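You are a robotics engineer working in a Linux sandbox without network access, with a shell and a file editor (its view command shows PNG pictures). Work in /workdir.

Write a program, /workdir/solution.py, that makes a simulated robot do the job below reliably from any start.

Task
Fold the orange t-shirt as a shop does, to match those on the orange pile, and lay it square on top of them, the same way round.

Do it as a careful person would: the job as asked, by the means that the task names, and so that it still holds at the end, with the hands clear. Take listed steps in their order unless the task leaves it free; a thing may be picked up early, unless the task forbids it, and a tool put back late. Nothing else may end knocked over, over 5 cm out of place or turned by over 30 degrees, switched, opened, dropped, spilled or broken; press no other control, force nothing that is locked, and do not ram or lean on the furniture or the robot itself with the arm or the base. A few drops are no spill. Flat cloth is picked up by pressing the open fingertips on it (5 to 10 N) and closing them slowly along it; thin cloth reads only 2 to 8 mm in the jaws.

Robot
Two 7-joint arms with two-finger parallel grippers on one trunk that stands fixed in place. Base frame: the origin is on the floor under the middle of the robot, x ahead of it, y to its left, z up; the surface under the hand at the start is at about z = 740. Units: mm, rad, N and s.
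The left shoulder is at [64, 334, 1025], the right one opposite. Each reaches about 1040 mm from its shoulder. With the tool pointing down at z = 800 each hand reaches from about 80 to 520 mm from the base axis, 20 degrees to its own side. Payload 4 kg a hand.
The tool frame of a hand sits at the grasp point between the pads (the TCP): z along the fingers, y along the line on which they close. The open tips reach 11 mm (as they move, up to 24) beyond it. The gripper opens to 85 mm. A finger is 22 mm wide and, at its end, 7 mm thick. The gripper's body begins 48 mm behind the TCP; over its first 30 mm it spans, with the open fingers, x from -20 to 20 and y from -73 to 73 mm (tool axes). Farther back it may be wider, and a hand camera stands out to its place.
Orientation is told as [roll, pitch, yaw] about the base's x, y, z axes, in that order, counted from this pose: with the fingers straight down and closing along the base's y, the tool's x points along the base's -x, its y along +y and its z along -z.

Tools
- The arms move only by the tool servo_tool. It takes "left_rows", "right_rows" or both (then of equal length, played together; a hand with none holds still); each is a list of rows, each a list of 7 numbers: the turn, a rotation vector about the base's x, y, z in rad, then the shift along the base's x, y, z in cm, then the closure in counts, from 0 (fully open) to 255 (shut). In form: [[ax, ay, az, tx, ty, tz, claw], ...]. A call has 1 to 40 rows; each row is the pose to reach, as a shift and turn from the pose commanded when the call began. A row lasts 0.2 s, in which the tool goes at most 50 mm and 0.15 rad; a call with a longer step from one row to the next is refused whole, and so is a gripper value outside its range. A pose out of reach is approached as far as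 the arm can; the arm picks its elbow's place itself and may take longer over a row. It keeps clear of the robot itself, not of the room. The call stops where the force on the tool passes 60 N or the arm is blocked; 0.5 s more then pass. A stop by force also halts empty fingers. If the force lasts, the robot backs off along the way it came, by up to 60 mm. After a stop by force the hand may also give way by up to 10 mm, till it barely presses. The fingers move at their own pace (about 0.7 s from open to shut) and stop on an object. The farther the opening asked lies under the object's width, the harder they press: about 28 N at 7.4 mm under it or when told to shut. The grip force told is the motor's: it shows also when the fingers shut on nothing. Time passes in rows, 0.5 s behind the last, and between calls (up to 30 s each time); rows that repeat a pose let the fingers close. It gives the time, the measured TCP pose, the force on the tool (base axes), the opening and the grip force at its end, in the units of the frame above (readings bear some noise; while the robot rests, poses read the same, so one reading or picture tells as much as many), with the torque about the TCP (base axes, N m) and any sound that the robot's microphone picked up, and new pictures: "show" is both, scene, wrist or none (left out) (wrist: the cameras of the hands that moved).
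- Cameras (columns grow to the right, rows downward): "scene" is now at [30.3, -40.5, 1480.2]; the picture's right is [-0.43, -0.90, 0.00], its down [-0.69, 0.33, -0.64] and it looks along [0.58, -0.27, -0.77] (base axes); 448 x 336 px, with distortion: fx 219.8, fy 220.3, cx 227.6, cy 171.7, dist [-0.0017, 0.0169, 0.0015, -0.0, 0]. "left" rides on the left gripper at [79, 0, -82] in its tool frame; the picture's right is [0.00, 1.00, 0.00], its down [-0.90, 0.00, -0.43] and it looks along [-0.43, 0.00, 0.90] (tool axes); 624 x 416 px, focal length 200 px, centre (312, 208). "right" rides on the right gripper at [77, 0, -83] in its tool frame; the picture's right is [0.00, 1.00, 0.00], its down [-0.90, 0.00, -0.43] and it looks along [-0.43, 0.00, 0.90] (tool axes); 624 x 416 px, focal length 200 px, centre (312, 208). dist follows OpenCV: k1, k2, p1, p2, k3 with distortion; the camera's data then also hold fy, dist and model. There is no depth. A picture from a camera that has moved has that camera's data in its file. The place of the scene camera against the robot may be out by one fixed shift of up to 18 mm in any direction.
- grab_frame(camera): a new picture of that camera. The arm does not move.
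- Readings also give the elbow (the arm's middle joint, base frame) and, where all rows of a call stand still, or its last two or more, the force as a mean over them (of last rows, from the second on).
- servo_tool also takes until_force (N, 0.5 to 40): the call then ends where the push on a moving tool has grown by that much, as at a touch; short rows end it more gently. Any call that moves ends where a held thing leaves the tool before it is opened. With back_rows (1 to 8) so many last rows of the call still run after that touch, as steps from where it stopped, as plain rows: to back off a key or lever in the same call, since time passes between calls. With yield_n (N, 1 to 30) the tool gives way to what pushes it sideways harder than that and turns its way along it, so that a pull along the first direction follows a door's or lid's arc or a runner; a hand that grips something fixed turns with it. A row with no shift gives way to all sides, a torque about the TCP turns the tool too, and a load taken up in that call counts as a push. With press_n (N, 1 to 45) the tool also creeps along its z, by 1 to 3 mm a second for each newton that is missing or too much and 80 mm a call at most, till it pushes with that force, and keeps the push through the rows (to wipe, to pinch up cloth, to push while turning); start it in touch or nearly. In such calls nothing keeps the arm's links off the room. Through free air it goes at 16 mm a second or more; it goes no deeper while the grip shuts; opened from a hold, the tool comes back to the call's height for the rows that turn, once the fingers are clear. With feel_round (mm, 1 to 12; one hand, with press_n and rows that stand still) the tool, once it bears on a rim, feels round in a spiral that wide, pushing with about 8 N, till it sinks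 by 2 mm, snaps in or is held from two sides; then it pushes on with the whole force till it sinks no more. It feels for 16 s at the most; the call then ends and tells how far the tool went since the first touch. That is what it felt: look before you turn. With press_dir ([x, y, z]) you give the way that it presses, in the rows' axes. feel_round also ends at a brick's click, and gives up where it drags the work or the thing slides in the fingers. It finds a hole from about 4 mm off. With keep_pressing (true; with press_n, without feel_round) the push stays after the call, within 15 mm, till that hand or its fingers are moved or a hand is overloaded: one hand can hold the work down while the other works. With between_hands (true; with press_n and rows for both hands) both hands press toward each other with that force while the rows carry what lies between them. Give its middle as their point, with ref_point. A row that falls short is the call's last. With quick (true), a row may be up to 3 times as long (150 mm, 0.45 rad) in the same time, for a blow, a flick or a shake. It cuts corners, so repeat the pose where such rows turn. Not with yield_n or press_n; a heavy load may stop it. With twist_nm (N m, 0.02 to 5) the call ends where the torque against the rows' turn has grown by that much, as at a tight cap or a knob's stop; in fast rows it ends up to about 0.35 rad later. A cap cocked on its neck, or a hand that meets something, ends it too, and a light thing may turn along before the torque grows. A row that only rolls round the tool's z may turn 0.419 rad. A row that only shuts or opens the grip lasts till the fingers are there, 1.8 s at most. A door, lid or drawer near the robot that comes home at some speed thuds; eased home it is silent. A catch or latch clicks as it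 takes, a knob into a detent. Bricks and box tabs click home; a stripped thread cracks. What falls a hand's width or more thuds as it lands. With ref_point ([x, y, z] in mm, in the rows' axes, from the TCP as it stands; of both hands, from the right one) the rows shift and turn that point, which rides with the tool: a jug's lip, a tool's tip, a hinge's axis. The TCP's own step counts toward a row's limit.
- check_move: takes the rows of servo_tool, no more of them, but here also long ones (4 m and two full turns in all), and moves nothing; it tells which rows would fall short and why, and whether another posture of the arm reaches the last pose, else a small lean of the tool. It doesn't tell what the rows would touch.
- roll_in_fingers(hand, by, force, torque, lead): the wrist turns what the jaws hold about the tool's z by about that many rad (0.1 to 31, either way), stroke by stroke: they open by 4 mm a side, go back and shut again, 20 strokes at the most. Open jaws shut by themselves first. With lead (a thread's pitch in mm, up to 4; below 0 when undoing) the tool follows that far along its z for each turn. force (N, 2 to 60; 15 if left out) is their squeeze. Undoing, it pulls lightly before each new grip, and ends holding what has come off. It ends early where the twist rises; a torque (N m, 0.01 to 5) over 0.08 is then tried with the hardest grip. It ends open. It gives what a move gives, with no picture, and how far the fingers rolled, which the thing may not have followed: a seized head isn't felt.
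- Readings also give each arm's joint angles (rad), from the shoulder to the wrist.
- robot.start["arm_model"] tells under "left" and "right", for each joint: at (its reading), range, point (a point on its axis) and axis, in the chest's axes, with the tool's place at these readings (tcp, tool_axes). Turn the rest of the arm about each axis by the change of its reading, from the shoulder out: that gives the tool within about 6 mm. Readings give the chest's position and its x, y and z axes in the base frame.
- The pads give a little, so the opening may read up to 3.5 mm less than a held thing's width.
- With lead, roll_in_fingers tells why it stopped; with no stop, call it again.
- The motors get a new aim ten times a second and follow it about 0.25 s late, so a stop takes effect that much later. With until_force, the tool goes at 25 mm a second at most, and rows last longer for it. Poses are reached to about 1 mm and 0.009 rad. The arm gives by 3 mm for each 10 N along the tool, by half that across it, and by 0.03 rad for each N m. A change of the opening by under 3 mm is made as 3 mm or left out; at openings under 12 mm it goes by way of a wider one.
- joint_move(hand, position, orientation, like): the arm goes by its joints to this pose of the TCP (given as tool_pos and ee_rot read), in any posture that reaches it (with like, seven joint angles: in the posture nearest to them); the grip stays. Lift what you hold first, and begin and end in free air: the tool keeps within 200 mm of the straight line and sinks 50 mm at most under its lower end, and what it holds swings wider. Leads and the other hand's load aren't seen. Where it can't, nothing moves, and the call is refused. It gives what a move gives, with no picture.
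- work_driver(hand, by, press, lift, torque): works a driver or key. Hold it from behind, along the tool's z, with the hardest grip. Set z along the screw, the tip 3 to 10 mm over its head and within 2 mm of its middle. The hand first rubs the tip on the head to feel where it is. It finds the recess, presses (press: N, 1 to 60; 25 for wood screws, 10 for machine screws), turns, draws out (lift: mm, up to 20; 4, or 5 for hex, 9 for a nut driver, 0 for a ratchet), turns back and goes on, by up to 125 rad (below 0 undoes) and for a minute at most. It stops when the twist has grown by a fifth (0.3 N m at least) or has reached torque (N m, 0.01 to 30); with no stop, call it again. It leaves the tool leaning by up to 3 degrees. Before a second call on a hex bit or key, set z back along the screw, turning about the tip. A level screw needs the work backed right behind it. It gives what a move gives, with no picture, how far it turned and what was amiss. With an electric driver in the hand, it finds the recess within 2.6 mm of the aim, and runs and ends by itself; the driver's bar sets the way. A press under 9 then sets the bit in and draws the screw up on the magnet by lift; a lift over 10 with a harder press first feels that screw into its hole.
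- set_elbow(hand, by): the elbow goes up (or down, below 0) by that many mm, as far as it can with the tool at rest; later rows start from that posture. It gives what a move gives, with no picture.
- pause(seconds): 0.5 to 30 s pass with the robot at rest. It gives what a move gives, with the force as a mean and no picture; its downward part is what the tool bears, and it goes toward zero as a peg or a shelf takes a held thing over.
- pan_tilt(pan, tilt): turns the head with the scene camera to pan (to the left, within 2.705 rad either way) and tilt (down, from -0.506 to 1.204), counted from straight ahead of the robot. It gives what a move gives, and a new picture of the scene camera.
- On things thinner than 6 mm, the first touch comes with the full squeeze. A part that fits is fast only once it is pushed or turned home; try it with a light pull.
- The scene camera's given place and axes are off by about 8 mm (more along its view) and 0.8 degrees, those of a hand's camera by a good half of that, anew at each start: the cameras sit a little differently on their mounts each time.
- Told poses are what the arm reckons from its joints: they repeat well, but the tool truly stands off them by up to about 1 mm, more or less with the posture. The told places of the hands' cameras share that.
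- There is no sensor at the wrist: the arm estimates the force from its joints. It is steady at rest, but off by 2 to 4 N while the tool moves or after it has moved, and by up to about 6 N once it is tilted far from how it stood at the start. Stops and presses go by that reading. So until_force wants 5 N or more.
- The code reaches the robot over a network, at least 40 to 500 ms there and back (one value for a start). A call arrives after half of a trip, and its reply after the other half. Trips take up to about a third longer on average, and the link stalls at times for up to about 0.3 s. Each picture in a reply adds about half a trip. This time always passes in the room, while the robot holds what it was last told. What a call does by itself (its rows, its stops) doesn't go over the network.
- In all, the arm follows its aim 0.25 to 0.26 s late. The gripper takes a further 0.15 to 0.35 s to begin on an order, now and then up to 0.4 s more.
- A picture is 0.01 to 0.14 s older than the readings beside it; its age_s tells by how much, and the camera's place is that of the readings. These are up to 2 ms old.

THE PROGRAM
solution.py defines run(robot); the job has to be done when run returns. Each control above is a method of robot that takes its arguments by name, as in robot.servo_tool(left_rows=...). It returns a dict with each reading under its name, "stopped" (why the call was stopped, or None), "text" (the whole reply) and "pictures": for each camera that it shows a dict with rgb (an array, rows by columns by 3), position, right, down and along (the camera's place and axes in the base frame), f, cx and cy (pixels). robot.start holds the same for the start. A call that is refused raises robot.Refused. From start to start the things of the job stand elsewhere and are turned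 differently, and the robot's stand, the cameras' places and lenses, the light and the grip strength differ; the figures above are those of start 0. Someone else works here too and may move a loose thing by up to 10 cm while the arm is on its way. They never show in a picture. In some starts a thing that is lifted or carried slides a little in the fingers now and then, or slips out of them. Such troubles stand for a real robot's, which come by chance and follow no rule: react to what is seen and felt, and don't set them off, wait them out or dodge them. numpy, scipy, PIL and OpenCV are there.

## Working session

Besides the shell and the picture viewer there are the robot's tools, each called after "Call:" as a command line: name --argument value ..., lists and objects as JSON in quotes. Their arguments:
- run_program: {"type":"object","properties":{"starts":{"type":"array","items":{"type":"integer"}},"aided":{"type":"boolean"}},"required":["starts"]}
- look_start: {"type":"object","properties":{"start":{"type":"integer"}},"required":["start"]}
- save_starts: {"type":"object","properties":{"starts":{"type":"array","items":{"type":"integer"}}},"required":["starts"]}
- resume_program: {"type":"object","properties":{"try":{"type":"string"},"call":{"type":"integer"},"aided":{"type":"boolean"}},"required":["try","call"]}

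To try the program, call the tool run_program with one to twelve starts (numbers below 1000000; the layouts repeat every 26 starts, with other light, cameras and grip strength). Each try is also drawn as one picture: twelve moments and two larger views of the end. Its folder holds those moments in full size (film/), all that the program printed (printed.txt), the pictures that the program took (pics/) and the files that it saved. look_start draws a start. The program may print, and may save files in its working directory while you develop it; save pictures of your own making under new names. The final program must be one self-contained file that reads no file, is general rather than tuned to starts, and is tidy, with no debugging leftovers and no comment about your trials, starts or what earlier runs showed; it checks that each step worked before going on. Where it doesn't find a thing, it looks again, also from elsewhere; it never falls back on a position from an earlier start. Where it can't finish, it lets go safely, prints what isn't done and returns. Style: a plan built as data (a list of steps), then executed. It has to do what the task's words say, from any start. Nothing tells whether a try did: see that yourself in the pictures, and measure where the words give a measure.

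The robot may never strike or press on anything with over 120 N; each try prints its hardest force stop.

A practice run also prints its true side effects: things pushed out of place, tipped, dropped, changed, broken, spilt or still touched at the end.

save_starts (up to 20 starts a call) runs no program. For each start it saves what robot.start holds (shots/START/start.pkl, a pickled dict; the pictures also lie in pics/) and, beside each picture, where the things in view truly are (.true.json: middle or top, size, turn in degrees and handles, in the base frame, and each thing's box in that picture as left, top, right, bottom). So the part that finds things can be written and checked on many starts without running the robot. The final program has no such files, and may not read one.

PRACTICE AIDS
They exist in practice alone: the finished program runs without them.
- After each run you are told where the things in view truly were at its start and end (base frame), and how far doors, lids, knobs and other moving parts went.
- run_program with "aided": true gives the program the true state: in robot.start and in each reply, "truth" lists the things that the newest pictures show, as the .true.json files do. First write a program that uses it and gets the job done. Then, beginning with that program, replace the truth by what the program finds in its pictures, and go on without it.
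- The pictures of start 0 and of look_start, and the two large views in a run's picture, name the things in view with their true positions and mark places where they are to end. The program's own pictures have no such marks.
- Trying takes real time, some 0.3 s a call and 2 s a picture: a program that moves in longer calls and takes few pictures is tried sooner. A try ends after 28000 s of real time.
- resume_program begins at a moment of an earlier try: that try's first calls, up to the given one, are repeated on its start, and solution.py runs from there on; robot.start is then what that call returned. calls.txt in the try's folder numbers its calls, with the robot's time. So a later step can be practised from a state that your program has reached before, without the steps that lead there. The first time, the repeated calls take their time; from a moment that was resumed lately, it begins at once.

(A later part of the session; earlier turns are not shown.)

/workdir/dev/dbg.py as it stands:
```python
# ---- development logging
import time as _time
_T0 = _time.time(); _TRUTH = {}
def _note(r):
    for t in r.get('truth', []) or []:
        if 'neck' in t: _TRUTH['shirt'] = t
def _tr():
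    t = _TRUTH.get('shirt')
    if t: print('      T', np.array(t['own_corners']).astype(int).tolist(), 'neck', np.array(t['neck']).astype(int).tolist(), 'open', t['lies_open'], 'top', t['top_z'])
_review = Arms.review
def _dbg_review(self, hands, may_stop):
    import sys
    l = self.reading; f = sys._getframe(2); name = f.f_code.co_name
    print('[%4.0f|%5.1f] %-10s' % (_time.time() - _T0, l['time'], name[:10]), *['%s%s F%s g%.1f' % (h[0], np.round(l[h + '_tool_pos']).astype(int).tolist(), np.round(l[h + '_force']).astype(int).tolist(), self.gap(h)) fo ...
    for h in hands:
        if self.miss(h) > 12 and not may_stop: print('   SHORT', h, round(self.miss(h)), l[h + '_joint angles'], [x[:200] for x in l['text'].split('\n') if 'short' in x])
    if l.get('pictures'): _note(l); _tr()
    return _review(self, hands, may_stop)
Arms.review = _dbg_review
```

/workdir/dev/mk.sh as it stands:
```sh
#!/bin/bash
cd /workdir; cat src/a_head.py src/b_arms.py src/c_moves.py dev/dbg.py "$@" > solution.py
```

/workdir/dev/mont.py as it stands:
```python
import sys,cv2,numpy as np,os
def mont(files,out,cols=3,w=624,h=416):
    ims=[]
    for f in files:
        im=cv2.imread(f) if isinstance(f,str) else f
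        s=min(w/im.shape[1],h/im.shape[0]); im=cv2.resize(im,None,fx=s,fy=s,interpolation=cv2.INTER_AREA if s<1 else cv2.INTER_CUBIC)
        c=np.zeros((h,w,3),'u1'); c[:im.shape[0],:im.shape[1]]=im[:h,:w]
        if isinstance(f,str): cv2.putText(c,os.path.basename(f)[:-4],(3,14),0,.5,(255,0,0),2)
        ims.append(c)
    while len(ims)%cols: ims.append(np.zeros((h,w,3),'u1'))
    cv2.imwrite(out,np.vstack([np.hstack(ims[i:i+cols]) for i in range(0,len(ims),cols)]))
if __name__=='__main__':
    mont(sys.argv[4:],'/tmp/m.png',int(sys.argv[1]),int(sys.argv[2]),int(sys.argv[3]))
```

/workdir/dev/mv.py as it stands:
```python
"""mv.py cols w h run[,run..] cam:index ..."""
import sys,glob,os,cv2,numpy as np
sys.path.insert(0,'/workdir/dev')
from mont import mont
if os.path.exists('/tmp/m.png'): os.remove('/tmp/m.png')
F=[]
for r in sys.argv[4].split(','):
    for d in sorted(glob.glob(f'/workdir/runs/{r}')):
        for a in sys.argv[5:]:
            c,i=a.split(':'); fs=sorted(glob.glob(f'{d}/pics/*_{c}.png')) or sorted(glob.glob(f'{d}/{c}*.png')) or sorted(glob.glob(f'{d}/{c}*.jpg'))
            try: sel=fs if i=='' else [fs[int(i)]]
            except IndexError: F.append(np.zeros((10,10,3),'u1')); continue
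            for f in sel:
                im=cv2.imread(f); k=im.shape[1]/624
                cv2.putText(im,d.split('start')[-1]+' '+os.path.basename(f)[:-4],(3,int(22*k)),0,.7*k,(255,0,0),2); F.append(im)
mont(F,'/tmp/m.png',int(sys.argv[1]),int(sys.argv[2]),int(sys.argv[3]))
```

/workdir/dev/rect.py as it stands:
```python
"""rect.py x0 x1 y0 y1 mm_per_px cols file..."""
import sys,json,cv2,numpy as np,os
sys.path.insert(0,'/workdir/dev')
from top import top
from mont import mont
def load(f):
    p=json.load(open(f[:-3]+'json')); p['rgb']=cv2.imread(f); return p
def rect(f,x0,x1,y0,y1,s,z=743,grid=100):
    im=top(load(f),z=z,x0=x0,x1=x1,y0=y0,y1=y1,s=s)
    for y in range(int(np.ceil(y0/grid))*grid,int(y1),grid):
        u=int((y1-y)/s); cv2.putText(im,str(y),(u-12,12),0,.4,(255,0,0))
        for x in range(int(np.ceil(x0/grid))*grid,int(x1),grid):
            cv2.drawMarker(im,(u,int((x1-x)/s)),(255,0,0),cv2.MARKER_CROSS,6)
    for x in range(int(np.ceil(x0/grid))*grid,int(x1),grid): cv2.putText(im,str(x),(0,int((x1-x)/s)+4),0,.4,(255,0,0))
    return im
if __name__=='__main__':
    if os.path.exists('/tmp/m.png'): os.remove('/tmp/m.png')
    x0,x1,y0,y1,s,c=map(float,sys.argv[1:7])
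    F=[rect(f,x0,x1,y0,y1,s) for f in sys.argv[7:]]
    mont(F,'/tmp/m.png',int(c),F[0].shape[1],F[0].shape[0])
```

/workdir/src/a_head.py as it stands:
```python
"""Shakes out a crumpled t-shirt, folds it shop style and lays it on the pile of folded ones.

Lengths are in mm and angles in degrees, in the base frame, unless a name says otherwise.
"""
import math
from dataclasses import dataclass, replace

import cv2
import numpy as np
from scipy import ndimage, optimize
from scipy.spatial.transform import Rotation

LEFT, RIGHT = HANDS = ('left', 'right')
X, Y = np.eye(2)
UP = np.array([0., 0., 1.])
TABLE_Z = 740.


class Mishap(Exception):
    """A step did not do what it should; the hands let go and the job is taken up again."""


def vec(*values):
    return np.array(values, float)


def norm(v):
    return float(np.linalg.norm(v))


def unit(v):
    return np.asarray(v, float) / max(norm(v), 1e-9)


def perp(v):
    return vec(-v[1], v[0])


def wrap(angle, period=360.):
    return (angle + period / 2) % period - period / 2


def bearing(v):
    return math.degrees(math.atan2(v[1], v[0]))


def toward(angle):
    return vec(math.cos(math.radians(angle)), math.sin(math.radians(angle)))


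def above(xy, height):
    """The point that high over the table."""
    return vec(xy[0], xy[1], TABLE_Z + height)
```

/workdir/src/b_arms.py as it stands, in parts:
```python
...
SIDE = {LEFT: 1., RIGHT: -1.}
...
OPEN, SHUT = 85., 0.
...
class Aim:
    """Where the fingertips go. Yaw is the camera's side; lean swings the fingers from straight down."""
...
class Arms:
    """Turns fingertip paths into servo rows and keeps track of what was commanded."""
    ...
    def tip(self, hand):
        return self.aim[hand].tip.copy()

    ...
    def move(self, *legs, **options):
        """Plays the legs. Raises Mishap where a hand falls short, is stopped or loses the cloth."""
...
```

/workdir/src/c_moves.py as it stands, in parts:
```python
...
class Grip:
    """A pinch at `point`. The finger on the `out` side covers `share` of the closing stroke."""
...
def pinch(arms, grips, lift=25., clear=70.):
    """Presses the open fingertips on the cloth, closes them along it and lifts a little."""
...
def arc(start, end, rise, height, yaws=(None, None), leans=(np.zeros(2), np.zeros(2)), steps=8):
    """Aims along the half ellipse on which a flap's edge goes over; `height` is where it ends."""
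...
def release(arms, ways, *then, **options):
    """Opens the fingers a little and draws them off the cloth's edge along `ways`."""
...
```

View /tmp/m.png

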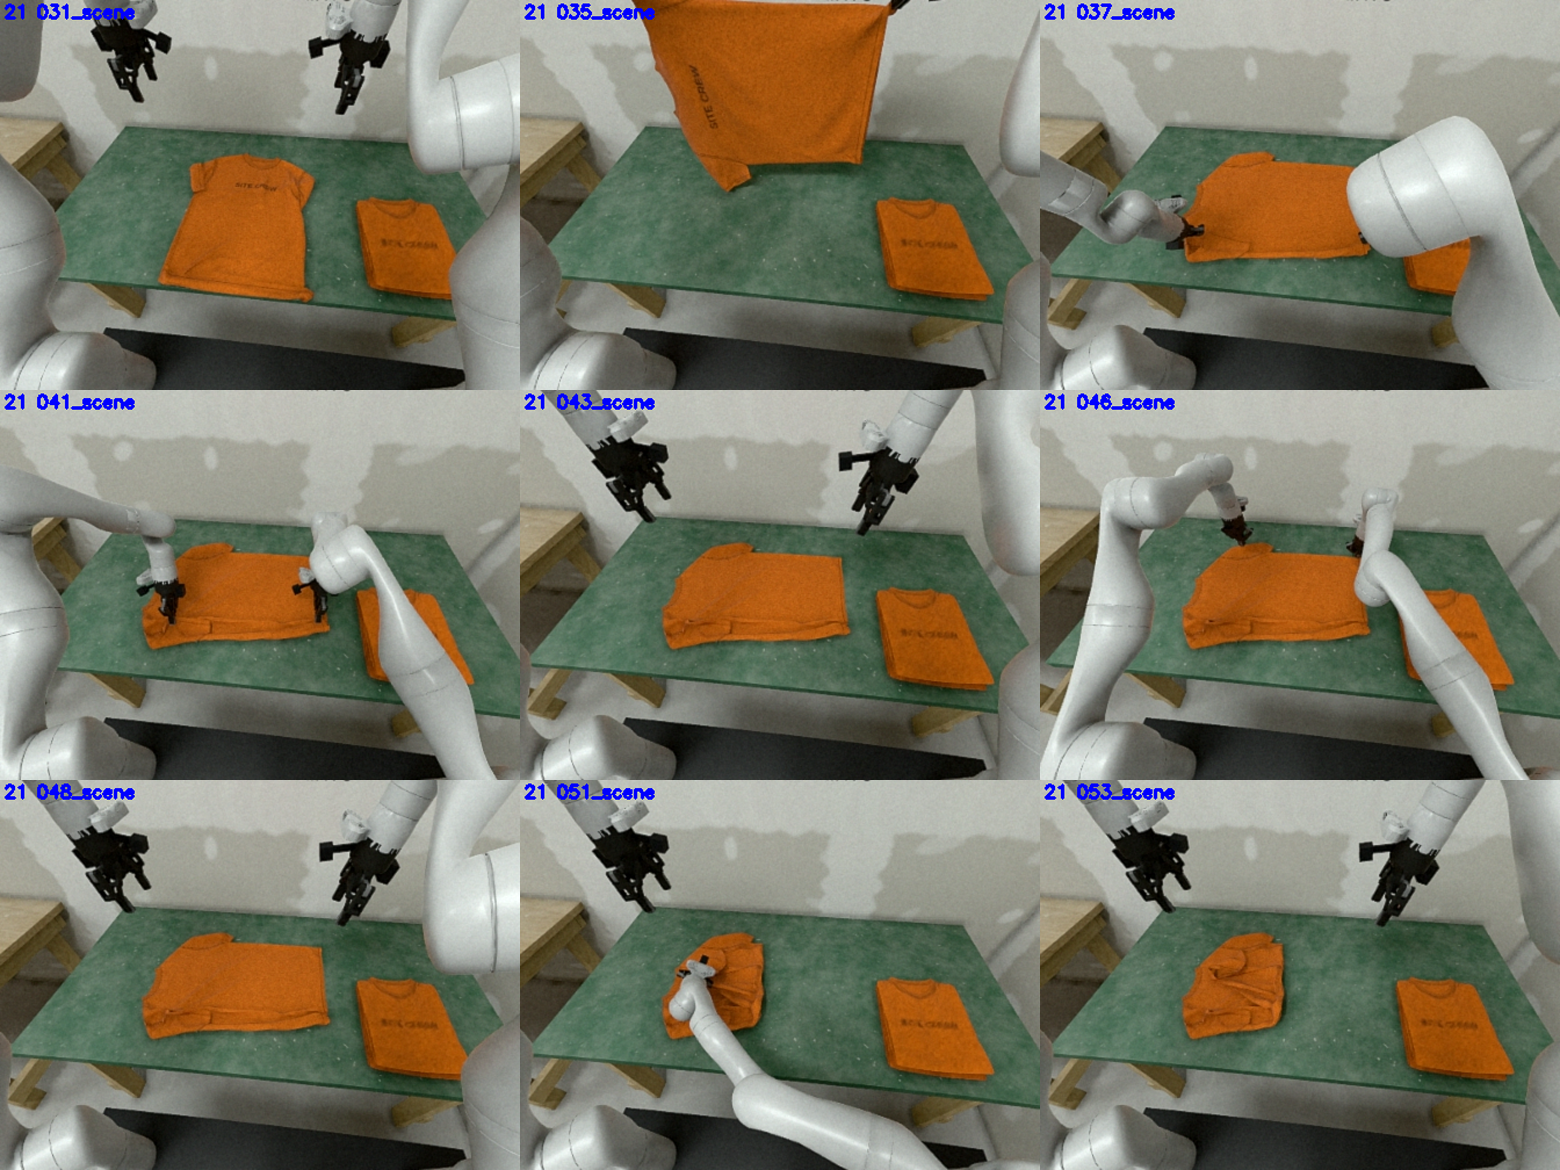

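```bash
cd /workdir; cat > dev/e5.py <<'EOF'

def T():
    t = _TRUTH['shirt']; return np.array(t['own_corners'])[:, :2], np.array(t['neck'][:2])
def view(xc, yc, w=640, z=380):
    return {h: Aim(above((xc - 60, yc + SIDE[h] * w / 2), z), 0., vec(10, 0), gap=OPEN) for h in HANDS}
def run(robot):
    A = Arms(robot); _note(robot.start)
    yc = 100
    pinch(A, {LEFT: Grip(vec(832, 338), unit(vec(.9, .45)), .8, 40), RIGHT: Grip(vec(314, 335), -X, .7, 40)})
    def pair(x, z, dz=15, dx=0, lean=30, yaw=None):
        w = math.sqrt(S * S - 4 * dz * dz - 4 * dx * dx)
        return {LEFT: Aim(above((x + dx, yc + w / 2), z + dz), yaw, vec(lean, 0)), RIGHT: Aim(above((x - dx, yc - w / 2), z - dz), yaw, vec(lean, 0))}
    S = 490
    A.move({LEFT: Aim(above((760, 380), 250)), RIGHT: Aim(above((400, 160), 250))}, pair(540, 520, 15, 80, 30, 0.), pair(520, 640, 15, 0, 50, 0.))
    A.move({'speed': 100, **{h: replace(A.aim[h], tip=A.tip(h) + vec(0, 70 * SIDE[h], 0)) for h in HANDS}}, until_force=8, show='scene')
    S = norm(A.tip(LEFT) - A.tip(RIGHT)) - 10; print('S', S)
    A.move(pair(370, 630), pair(360, 540), pair(500, 320), pair(680, 160, 15, 10), {'speed': 300, **pair(880, 110, 20, 20)}, show='scene')
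    C, N = T(); Hn = C[np.argmin(C[:2, 0])]
    u = toward(bearing(N - Hn) + math.degrees(math.atan2(232, 655))); v = -perp(u); hem = N - 655 * u
    print('axis', bearing(u), hem, norm(N - Hn))
    legs = {}
    for h, vg in ((LEFT, 275), (RIGHT, 213)):
        p = A.tip(h)[:2]; at = lambda w: p + (w - (p - hem) @ v) * v; r = vg - 143
        legs[h] = [Aim(above(at(143), r * .9), None, 30 * v), Aim(above(at(143 - .6 * r), r * .65), None, 30 * v), Aim(above(at(143 - r), 16), None, 40 * v)]
    A.move({'speed': 250, **legs}, show='scene')
    release(A, {h: -v for h in HANDS}, view(600, yc + 40), show='both')
    C, N = T(); Hn = C[np.argmin(C[:2, 0])]; Sn = C[2 + np.argmin(C[2:, 0])]
    grips = {RIGHT: Grip(Hn + 25 * u + 28 * v, -v, 1.), LEFT: Grip(Sn - 15 * u + 35 * v, -v, 1.)}
    pinch(A, grips)
    legs = {}
    for h, g in grips.items():
        d = -143 - (g.point - hem) @ v
        legs[h] = arc(g.point, g.point + 2 * d * v, .8 * d, 18)
    A.move({'speed': 250, **legs}, show='scene')
    release(A, {h: v for h in HANDS}, view(600, yc + 40), show='both')
EOF
dev/mk.sh dev/e5.py;  python3 dev/mock.py 21:r 2>&1| grep -v "  T " | head -12
```

```text
   MOCK joint speed right 2.88
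[   0|  4.8] pinch      l[824, 354, 787] F[0, 0, 0] g4.0 r[314, 325, 789] F[0, 0, 0] g4.0  pic
[   0|  8.5] run        l[505, 345, 1413] F[0, 0, 0] g4.0 r[505, -145, 1383] F[0, 0, 0] g4.0  pic
[   0| 10.2] run        l[505, 415, 1413] F[0, 0, 0] g4.0 r[505, -215, 1383] F[0, 0, 0] g4.0  pic
S 619.7956936333718
   MOCK joint speed left 2.19
   MOCK joint speed right 1.86
[   0| 14.0] run        l[887, 412, 890] F[0, 0, 0] g4.0 r[850, -209, 852] F[0, 0, 0] g4.0  pic
axis 22.559661221127165 [  47.12024021 -213.28763638] 281.40007107319644
[   0| 17.2] run        l[982, 179, 770] F[0, 0, 0] g4.0 r[760, 11, 778] F[0, 0, 0] g4.0  pic
[   0| 20.9] release    l[535, 461, 1130] F[0, 0, 0] g85.0 r[538, -180, 1131] F[0, 0, 0] g85.0  pic
   MOCK arms near 101
```

Call:
resume_program --try "006_start21" --call 18 --aided true

```text
start 21: the program ran to its end; ended at 122 s after 9 calls; force stops 0; side effects: none; picture: runs/011_start21/film.png
truly, at the start (base frame, mm): orange t-shirt middle [513.0, 13.0, 781.0], its own corners (two of the hem, then the upper outer ends) [[371.0, 23.0, 742.0], [509.0, 31.0, 741.0], [449.0, -82.0, 743.0], [427.0, 73.0, 741.0]], the middle of its top edge [652.0, 38.0, 749.0], 13% lying open; folded orange t-shirt middle [516.0, -412.0, 769.0], turned -89.0 degrees; folded orange t-shirt middle [522.0, -408.0, 749.0], turned -91.0 degrees
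truly, at the end (base frame, mm): orange t-shirt middle [702.0, 126.0, 749.0], its own corners (two of the hem, then the upper outer ends) [[782.0, -188.0, 752.0], [632.0, -221.0, 752.0], [707.0, 257.0, 757.0], [745.0, 317.0, 745.0]], the middle of its top edge [725.0, 424.0, 742.0], 46% lying open; folded orange t-shirt middle [516.0, -412.0, 769.0], turned -89.0 degrees; folded orange t-shirt middle [522.0, -408.0, 749.0], turned -91.0 degrees
[  56| 90.2] pinch      l[824, 353, 787] F[-1, 1, 3] g2.1 r[314, 324, 788] F[-3, 0, -2] g6.0  
[  99| 94.6] run        l[507, 343, 1411] F[0, 0, 0] g2.1 r[504, -145, 1383] F[-1, 2, -4] g4.5  
[ 130| 97.9] run        l[508, 396, 1410] F[1, -6, -1] g2.1 r[504, -196, 1383] F[-1, 7, -2] g4.8 STOP stopped in row 4 (right hand): the force on the tool changed by as muc pic
      T [[547, -200, 1361], [519, -224, 957], [536, 246, 814], [480, 323, 1317]] neck [518, 407, 1150] open 0.11 top 1397.0
S 581.864304161486
[ 177|102.5] run        l[887, 389, 892] F[1, -4, 0] g2.1 r[851, -190, 854] F[-2, 6, -2] g4.8  pic
      T [[887, -195, 823], [475, -215, 742], [408, 268, 741], [836, 325, 806]] neck [725, 426, 742] open 0.78 top 879.0
axis 88.19750830560626 [ 704.39748206 -228.67590169] 688.026889009434
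[ 195|104.2] run        l[728, 395, 781] F[1, -5, 0] g2.1 r[771, -186, 782] F[-2, 6, -1] g4.8  pic
      T [[806, -191, 750], [475, -215, 742], [408, 268, 741], [749, 325, 743]] neck [725, 426, 742] open 0.67 top 784.0
[ 231|109.4] release    l[536, 464, 1134] F[2, -1, 0] g85.2 r[538, -184, 1131] F[-1, 1, -2] g84.9  pic
      T [[782, -188, 752], [475, -215, 742], [408, 268, 741], [745, 317, 745]] neck [726, 425, 742] open 0.67 top 791.0
[ 251|114.2] pinch      l[440, 254, 791] F[0, 0, -1] g4.5 r[505, -194, 787] F[-2, 2, -3] g3.3  
[ 273|116.6] run        l[708, 247, 786] F[1, 1, 0] g4.5 r[622, -198, 783] F[0, 3, 1] g3.3  pic
      T [[782, -188, 752], [620, -217, 758], [707, 259, 752], [745, 317, 745]] neck [725, 424, 742] open 0.46 top 791.0
[ 309|121.6] release    l[536, 463, 1134] F[0, 0, 0] g85.2 r[539, -184, 1131] F[-1, 1, 0] g85.2  pic
      T [[782, -188, 752], [632, -221, 752], [707, 257, 757], [745, 317, 745]] neck [725, 424, 742] open 0.46 top 791.0
```

```bash
cd /workdir; ls runs/011_start21/pics | grep png | tr '\n' ' '; python3 dev/mv.py 3 520 390 '011_start21' scene:1 scene:2 scene:3 scene:4 scene:5 scene:6 left:1 left:2 right:2
```

```text
032_left.png 032_right.png 032_scene.png 036_scene.png 037_scene.png 038_scene.png 039_left.png 039_right.png 039_scene.png 041_scene.png 042_left.png 042_right.png 042_scene.png 
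```

View /tmp/m.png

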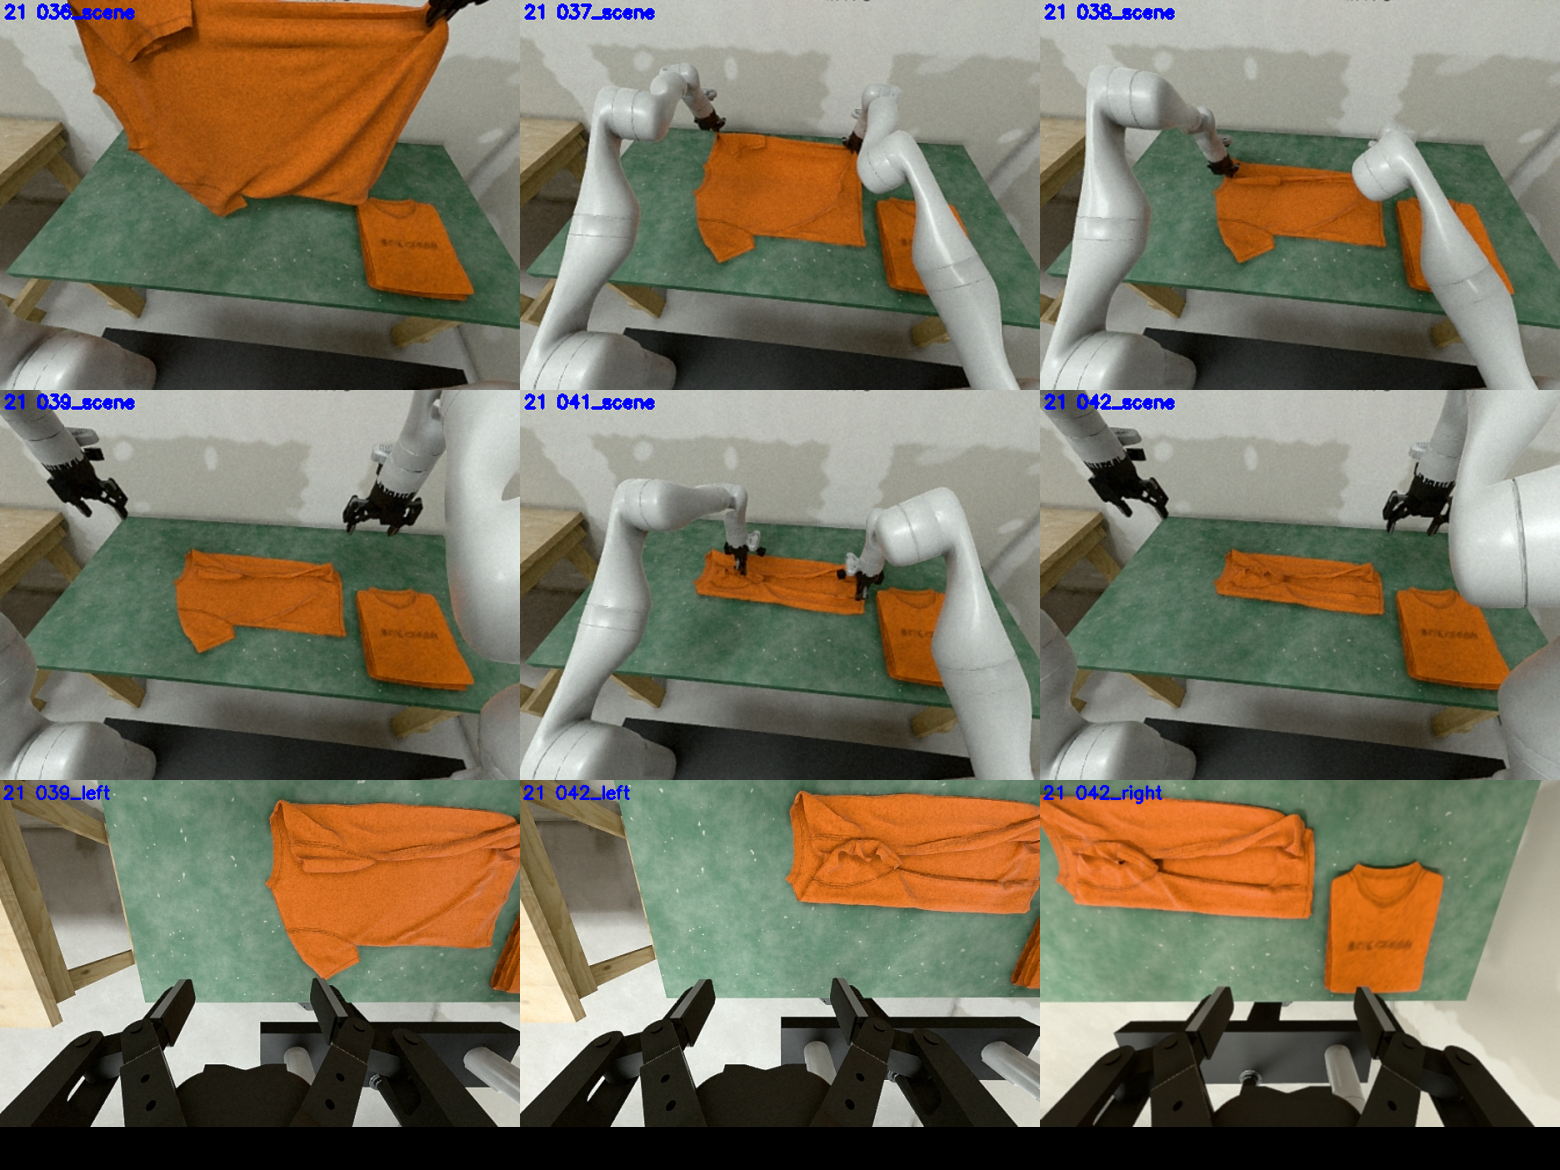

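```bash
cd /workdir; python3 dev/rect.py 350 950 -320 520 1.1 2 runs/011_start21/pics/039_left.png runs/011_start21/pics/039_right.png runs/011_start21/pics/042_left.png runs/011_start21/pics/042_right.png; tail -4 runs/011_start21/calls.txt
```

```text
24 109.4 s servo_tool
25 114.2 s servo_tool
26 116.6 s servo_tool
27 121.6 s servo_tool
```

View /tmp/m.png

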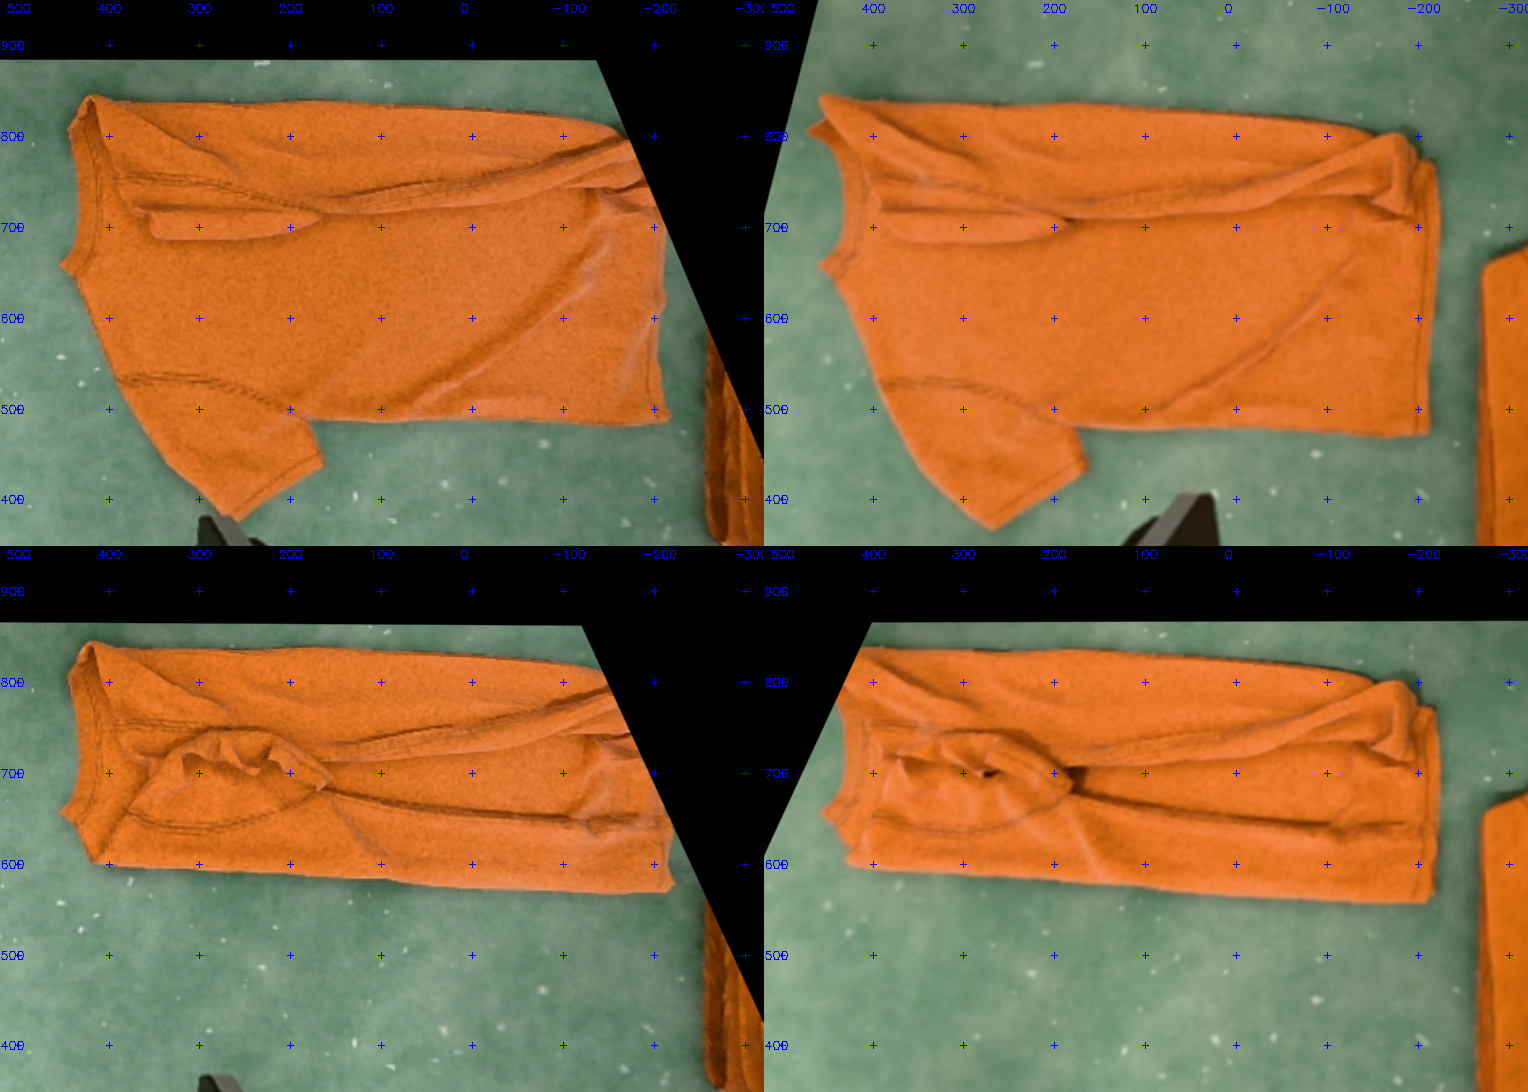

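```bash
cd /workdir; cat > dev/e5h.py <<'EOF'

def T():
    t = _TRUTH['shirt']; return np.array(t['own_corners'])[:, :2], np.array(t['neck'][:2])
def view(xc, yc, w=560, z=400):
    return {h: Aim(above((xc - 60, yc + SIDE[h] * w / 2), z), 0., vec(20, 0), gap=OPEN) for h in HANDS}
EOF
cat > dev/e5.py <<'EOF'
def run(robot):
    A = Arms(robot); _note(robot.start)
    u = unit(vec(45, 660)); p = vec(678, -185)
    A.move({RIGHT: Aim(above((450, -560), 380), 0., vec(20, 0))})
    pinch(A, {LEFT: Grip(p, -u, 1.)})
    d = 258
    path = arc(p, p + 2 * d * u, .85 * d, 26, steps=10)
    A.move({'speed': 300, LEFT: path[:5]}, show='scene')
    A.move({'speed': 300, LEFT: path[5:-1] + [replace(path[-1], lean=-30 * u)]}, show='scene')
    release(A, {LEFT: u}, view(650, 200), show='both')
EOF
dev/mk.sh dev/e5h.py dev/e5.py
```

```text
(no output)
```

Call:
resume_program --try "011_start21" --call 27 --aided true

```text
start 21: the program ran to its end; ended at 137 s after 5 calls; force stops 0; side effects: none; picture: runs/012_start21/film.png
truly, at the start (base frame, mm): orange t-shirt middle [513.0, 13.0, 781.0], its own corners (two of the hem, then the upper outer ends) [[371.0, 23.0, 742.0], [509.0, 31.0, 741.0], [449.0, -82.0, 743.0], [427.0, 73.0, 741.0]], the middle of its top edge [652.0, 38.0, 749.0], 13% lying open; folded orange t-shirt middle [516.0, -412.0, 769.0], turned -89.0 degrees; folded orange t-shirt middle [522.0, -408.0, 749.0], turned -91.0 degrees
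truly, at the end (base frame, mm): orange t-shirt middle [704.0, 228.0, 757.0], its own corners (two of the hem, then the upper outer ends) [[677.0, 117.0, 766.0], [670.0, 347.0, 783.0], [708.0, 257.0, 756.0], [745.0, 317.0, 745.0]], the middle of its top edge [725.0, 424.0, 742.0], 25% lying open
[ 375|123.5] run        r[447, -560, 1131] F[1, 2, -1] g85.2  
[ 410|129.3] pinch      l[666, -184, 790] F[1, -1, -1] g3.9  
[ 435|131.3] run        l[688, 75, 1001] F[0, 0, -1] g3.9  pic
      T [[671, 20, 750], [673, 48, 982], [707, 257, 757], [745, 317, 745]] neck [726, 424, 742] open 0.29 top 994.0
[ 459|133.3] run        l[710, 334, 792] F[1, 0, 2] g3.9  pic
      T [[677, 118, 767], [675, 342, 794], [708, 258, 756], [745, 317, 745]] neck [725, 424, 742] open 0.25 top 821.0
[ 493|137.1] release    l[586, 480, 1151] F[1, 0, 0] g85.2 r[587, -79, 1150] F[0, 3, -2] g85.2  pic
      T [[677, 117, 766], [670, 347, 783], [708, 257, 756], [745, 317, 745]] neck [725, 424, 742] open 0.25 top 820.0
```

```bash
cd /workdir; python3 dev/mv.py 3 520 390 '012_start21' scene:-3 scene:-2 scene:-1 left:-1 right:-1
```

```text
(no output)
```

View /tmp/m.png

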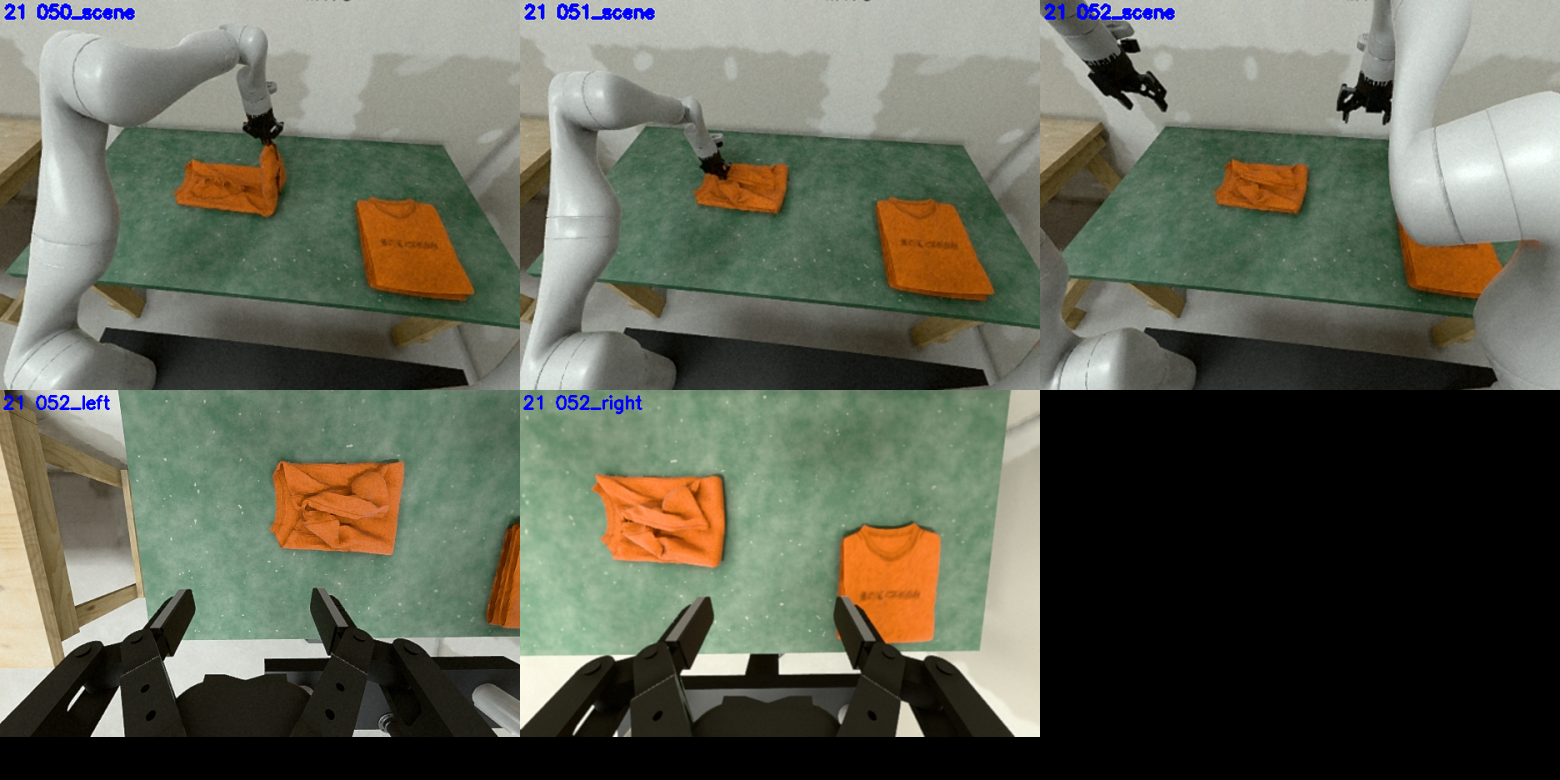

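```bash
cd /workdir; cat > dev/e5.py <<'EOF'
def P(l):
    for t in l.get('truth', []):
        if t['name'].startswith('folded'): print('    pile', t['centre'], t['yaw'], t['tilt'], t['size'], t['foot_top_z'])
def run(robot):
    A = Arms(robot); _note(robot.start); P(robot.start)
    def at(y, z): return {RIGHT: Aim(above((519, y), z), -90., vec(0, 0), gap=OPEN)}
    A.move(at(-400, 200), at(-595, 150), {'speed': 150, **at(-595, 5)}, show='both')
    P(A.move({'speed': 40, **at(-540, 5)}, until_force=12, show='both'))
    if A.reading['stopped']: return
    P(A.move({'speed': 120, **at(-440, 5)}, show='both'))
    P(A.move({'speed': 150, **at(-460, 5)}, at(-460, 120), at(-120, 120), {'speed': 150, **at(-120, 5)}, show='both'))
    P(A.move({'speed': 100, **at(-255, 5)}, {'speed': 150, **at(-235, 5)}, at(-235, 300), show='both'))
EOF
dev/mk.sh dev/e5h.py dev/e5.py
```

```text
(no output)
```

Call:
resume_program --try "011_start21" --call 27 --aided true

```text
start 21: the program ran to its end; ended at 138 s after 5 calls; force stops 0; side effects: none; picture: runs/013_start21/film.png
truly, at the start (base frame, mm): orange t-shirt middle [513.0, 13.0, 781.0], its own corners (two of the hem, then the upper outer ends) [[371.0, 23.0, 742.0], [509.0, 31.0, 741.0], [449.0, -82.0, 743.0], [427.0, 73.0, 741.0]], the middle of its top edge [652.0, 38.0, 749.0], 13% lying open; folded orange t-shirt middle [516.0, -412.0, 769.0], turned -89.0 degrees; folded orange t-shirt middle [522.0, -408.0, 749.0], turned -91.0 degrees
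truly, at the end (base frame, mm): orange t-shirt middle [694.0, 94.0, 749.0], its own corners (two of the hem, then the upper outer ends) [[800.0, -211.0, 750.0], [633.0, -262.0, 750.0], [691.0, 226.0, 757.0], [729.0, 289.0, 745.0]], the middle of its top edge [709.0, 396.0, 742.0], 47% lying open; folded orange t-shirt middle [510.0, -403.0, 769.0], turned -91.0 degrees; folded orange t-shirt middle [514.0, -406.0, 749.0], turned -92.0 degrees
    pile [516.0, -412.0, 769.0] -89.0 0 [286.0, 372.0, 20.0] [760.0, 779.0]
    pile [522.0, -408.0, 749.0] -91.0 0 [286.0, 372.0, 20.0] [736.0, 762.0]
[  44|127.5] run        r[519, -595, 756] F[-3, 2, -1] g85.2  pic
      T [[782, -188, 752], [632, -221, 752], [707, 257, 757], [745, 317, 745]] neck [725, 424, 742] open 0.46 top 791.0
[  49|130.4] run        r[519, -540, 757] F[-1, 0, -1] g85.2  pic
      T [[782, -188, 752], [632, -221, 752], [707, 257, 757], [745, 317, 745]] neck [725, 424, 742] open 0.46 top 791.0
    pile [519.0, -385.0, 749.0] -90.0 0 [286.0, 372.0, 20.0] [736.0, 762.0]
    pile [516.0, -385.0, 769.0] -88.0 0 [286.0, 372.0, 20.0] [760.0, 779.0]
[  65|132.0] run        r[519, -440, 756] F[-1, 0, -2] g85.2  pic
      T [[771, -189, 752], [632, -142, 755], [707, 257, 757], [745, 317, 745]] neck [725, 424, 742] open 0.44 top 791.0
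    pile [517.0, -285.0, 749.0] -90.0 0 [286.0, 372.0, 20.0] [736.0, 762.0]
    pile [515.0, -285.0, 769.0] -88.0 0 [286.0, 372.0, 20.0] [760.0, 779.0]
[  85|135.0] run        r[520, -120, 757] F[-2, 3, 0] g85.2  pic
      T [[771, -189, 751], [631, -142, 755], [707, 257, 757], [745, 317, 745]] neck [725, 424, 742] open 0.44 top 791.0
    pile [515.0, -285.0, 769.0] -88.0 0 [286.0, 372.0, 20.0] [760.0, 779.0]
    pile [517.0, -285.0, 749.0] -90.0 0 [286.0, 372.0, 20.0] [736.0, 762.0]
[ 126|138.1] run        r[519, -235, 1051] F[-2, 1, -2] g85.2  pic
      T [[800, -211, 750], [633, -262, 750], [691, 226, 757], [729, 289, 745]] neck [709, 396, 742] open 0.47 top 790.0
    pile [510.0, -403.0, 769.0] -91.0 0 [286.0, 372.0, 20.0] [760.0, 779.0]
    pile [514.0, -406.0, 749.0] -92.0 0 [286.0, 372.0, 20.0] [736.0, 762.0]
```

```bash
cd /workdir; python3 dev/mv.py 3 520 390 '013_start21' scene:1 scene:2 scene:-1 right:1 right:2 right:-1
```

```text
(no output)
```

View /tmp/m.png

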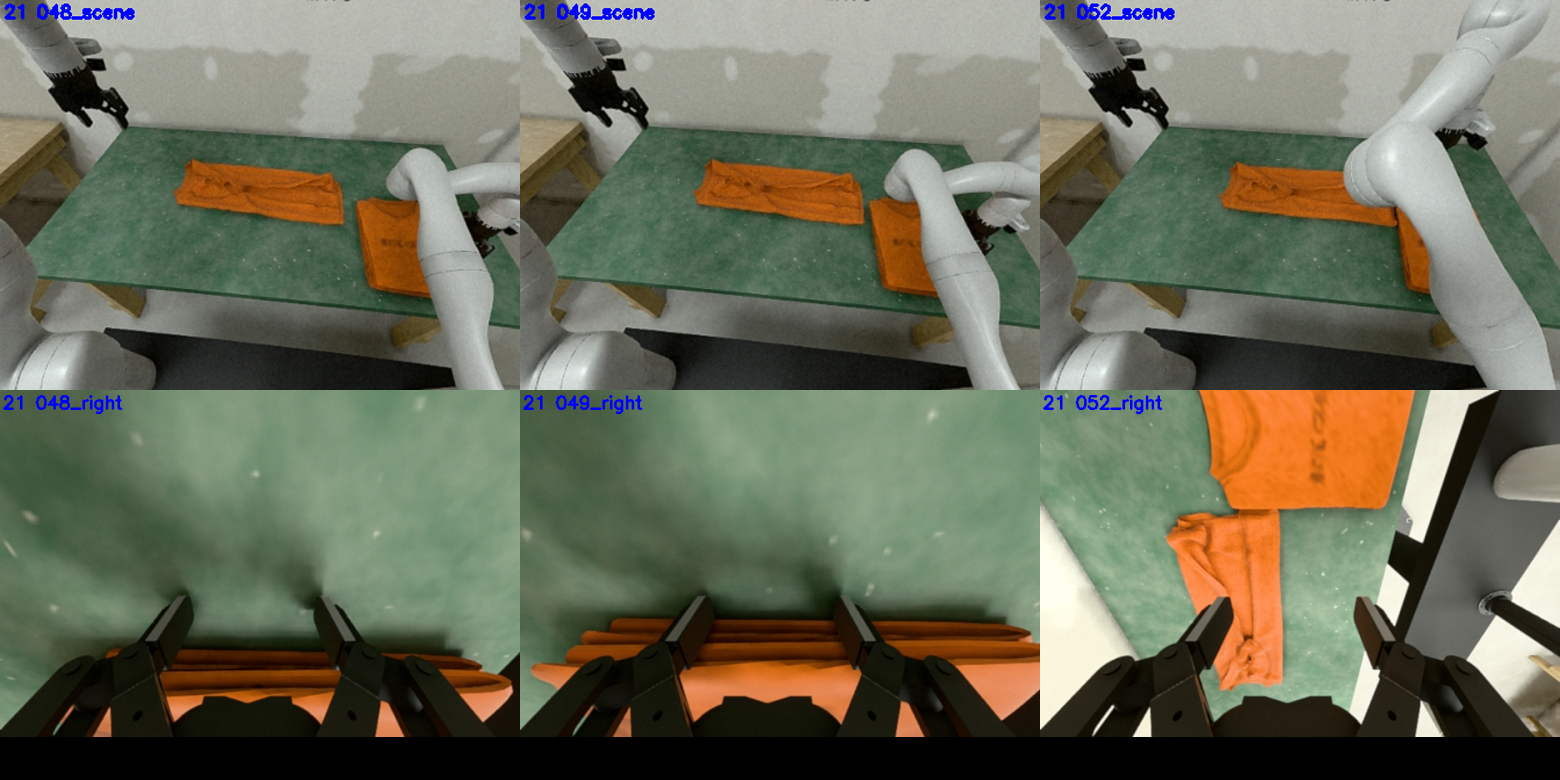

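```bash
cd /workdir; cat > dev/e5.py <<'EOF'
def run(robot):
    A = Arms(robot); _note(robot.start)
    u = unit(vec(45, 660))
    pinch(A, {LEFT: Grip(vec(592, -185), -u, 1.), RIGHT: Grip(vec(765, -182), -u, 1.)}, lift=70)
    A.move({'speed': 250, **{h: Aim(A.tip(h) + vec(-60, -200, 0)) for h in HANDS}}, show='scene')
    release(A, {h: -u for h in HANDS}, view(600, 0), show='both')
    C, N = T(); print(N)
    v = -perp(u)
    pinch(A, {LEFT: Grip(N - 32 * u + 88 * v, u, 1., 50), RIGHT: Grip(N - 36 * u - 104 * v, u, 1., 50)})
    w = norm(A.tip(LEFT) - A.tip(RIGHT)); print('w', w)
    def pair(x, y, z, a=90., yaw=None, lean=0):
        return {h: Aim(above(vec(x, y) + SIDE[h] * w / 2 * toward(a), z), yaw, vec(lean, 0)) for h in HANDS}
    print(A.aim)
    xf = 400
    A.move(pair(650, N[1] - 120, 200, 10), pair(640, N[1] - 200, 450, 45), pair(xf + 340, 50, 690), {'rows': 3}, show='scene')
    A.move({'speed': 250, **pair(xf + 330, 50, 630)}, {'speed': 250, **pair(xf + 70, 50, 510)}, {'speed': 250, **pair(xf, 50, 335)}, show='scene')
    A.move({'speed': 250, **pair(xf + 200, 50, 170)}, {'speed': 200, **pair(xf + 335, 50, 30)}, show='both')
    release(A, {h: X for h in HANDS}, view(600, 50), show='both')
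EOF
dev/mk.sh dev/e5h.py dev/e5.py
```

```text
(no output)
```

Call:
resume_program --try "011_start21" --call 27 --aided true

```text
start 21: the program crashed; ended at 130 s after 2 calls; force stops 0; side effects: none; picture: runs/014_start21/film.png
truly, at the start (base frame, mm): orange t-shirt middle [513.0, 13.0, 781.0], its own corners (two of the hem, then the upper outer ends) [[371.0, 23.0, 742.0], [509.0, 31.0, 741.0], [449.0, -82.0, 743.0], [427.0, 73.0, 741.0]], the middle of its top edge [652.0, 38.0, 749.0], 13% lying open; folded orange t-shirt middle [516.0, -412.0, 769.0], turned -89.0 degrees; folded orange t-shirt middle [522.0, -408.0, 749.0], turned -91.0 degrees
truly, at the end (base frame, mm): orange t-shirt middle [702.0, 126.0, 749.0], its own corners (two of the hem, then the upper outer ends) [[782.0, -188.0, 752.0], [632.0, -221.0, 752.0], [707.0, 257.0, 757.0], [745.0, 317.0, 745.0]], the middle of its top edge [725.0, 424.0, 742.0], 46% lying open; folded orange t-shirt middle [516.0, -412.0, 769.0], turned -89.0 degrees; folded orange t-shirt middle [522.0, -408.0, 749.0], turned -91.0 degrees
[  44|126.9] pinch      l[572, -180, 844] F[0, 0, 0] g45.3 r[759, -203, 833] F[0, 0, -1] g45.3  
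   SHORT left 16 [1.56, 1.206, 1.122, 1.393, -0.681, 0.476, -0.571] ['left hand out of reach, approached as far as the arm can: row 9 (row 9: the arm would meet the other arm; short by 28.0 mm and 0.035 rad)']
   SHORT right 22 [-2.635, -1.161, -2.142, 0.918, -0.932, 1.211, 0.176] ['left hand out of reach, approached as far as the arm can: row 9 (row 9: the arm would meet the other arm; short by 28.0 mm and 0.035 rad)']
[  50|129.9] run        l[540, -296, 845] F[0, 0, 1] g0.0 r[721, -336, 826] F[-3, -2, -2] g0.0  pic
   SHORT left 86 [1.44, 1.173, 0.983, 1.079, -0.756, 0.674, -0.609] ['right hand out of reach, approached as far as the arm can: row 4 (row 4: the arm would meet the other arm; short by 4.0 mm and 0.017 rad)']
   SHORT right 122 [-3.063, -1.274, -2.037, 1.255, -1.801, 1.714, 1.023] ['right hand out of reach, approached as far as the arm can: row 4 (row 4: the arm would meet the other arm; short by 4.0 mm and 0.017 rad)']
      T [[782, -188, 752], [632, -221, 752], [707, 257, 757], [745, 317, 745]] neck [725, 424, 742] open 0.46 top 791.0
Traceback (most recent call last):
  File "solution.py", line 409, in run
    A.move({'speed': 250, **{h: Aim(A.tip(h) + vec(-60, -200, 0)) for h in HANDS}}, show='scene')
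    ~~~~~~^^^^^^^^^^^^^^^^^^^^^^^^^^^^^^^^^^^^^^^^^^^^^^^^^^^^^^^^^^^^^^^^^^^^^^^^^^^^^^^^^^^^^^^
  File "solution.py", line 290, in move
    self.review(rows, 'until_force' in options)
    ~~~~~~~~~~~^^^^^^^^^^^^^^^^^^^^^^^^^^^^^^^^
  File "solution.py", line 398, in _dbg_review
    return _review(self, hands, may_stop)
  File "solution.py", line 301, in review
    raise Mishap(f'the {lost[0]} hand has no cloth in it')
<run_path>.Mishap: the left hand has no cloth in it
```

```bash
cd /workdir; python3 dev/mv.py 3 520 390 '014_start21' scene:1 scene:2 scene:3 scene:4 scene:5 scene:6 left:-2 left:-1 right:-1
```

```text
(no output)
```

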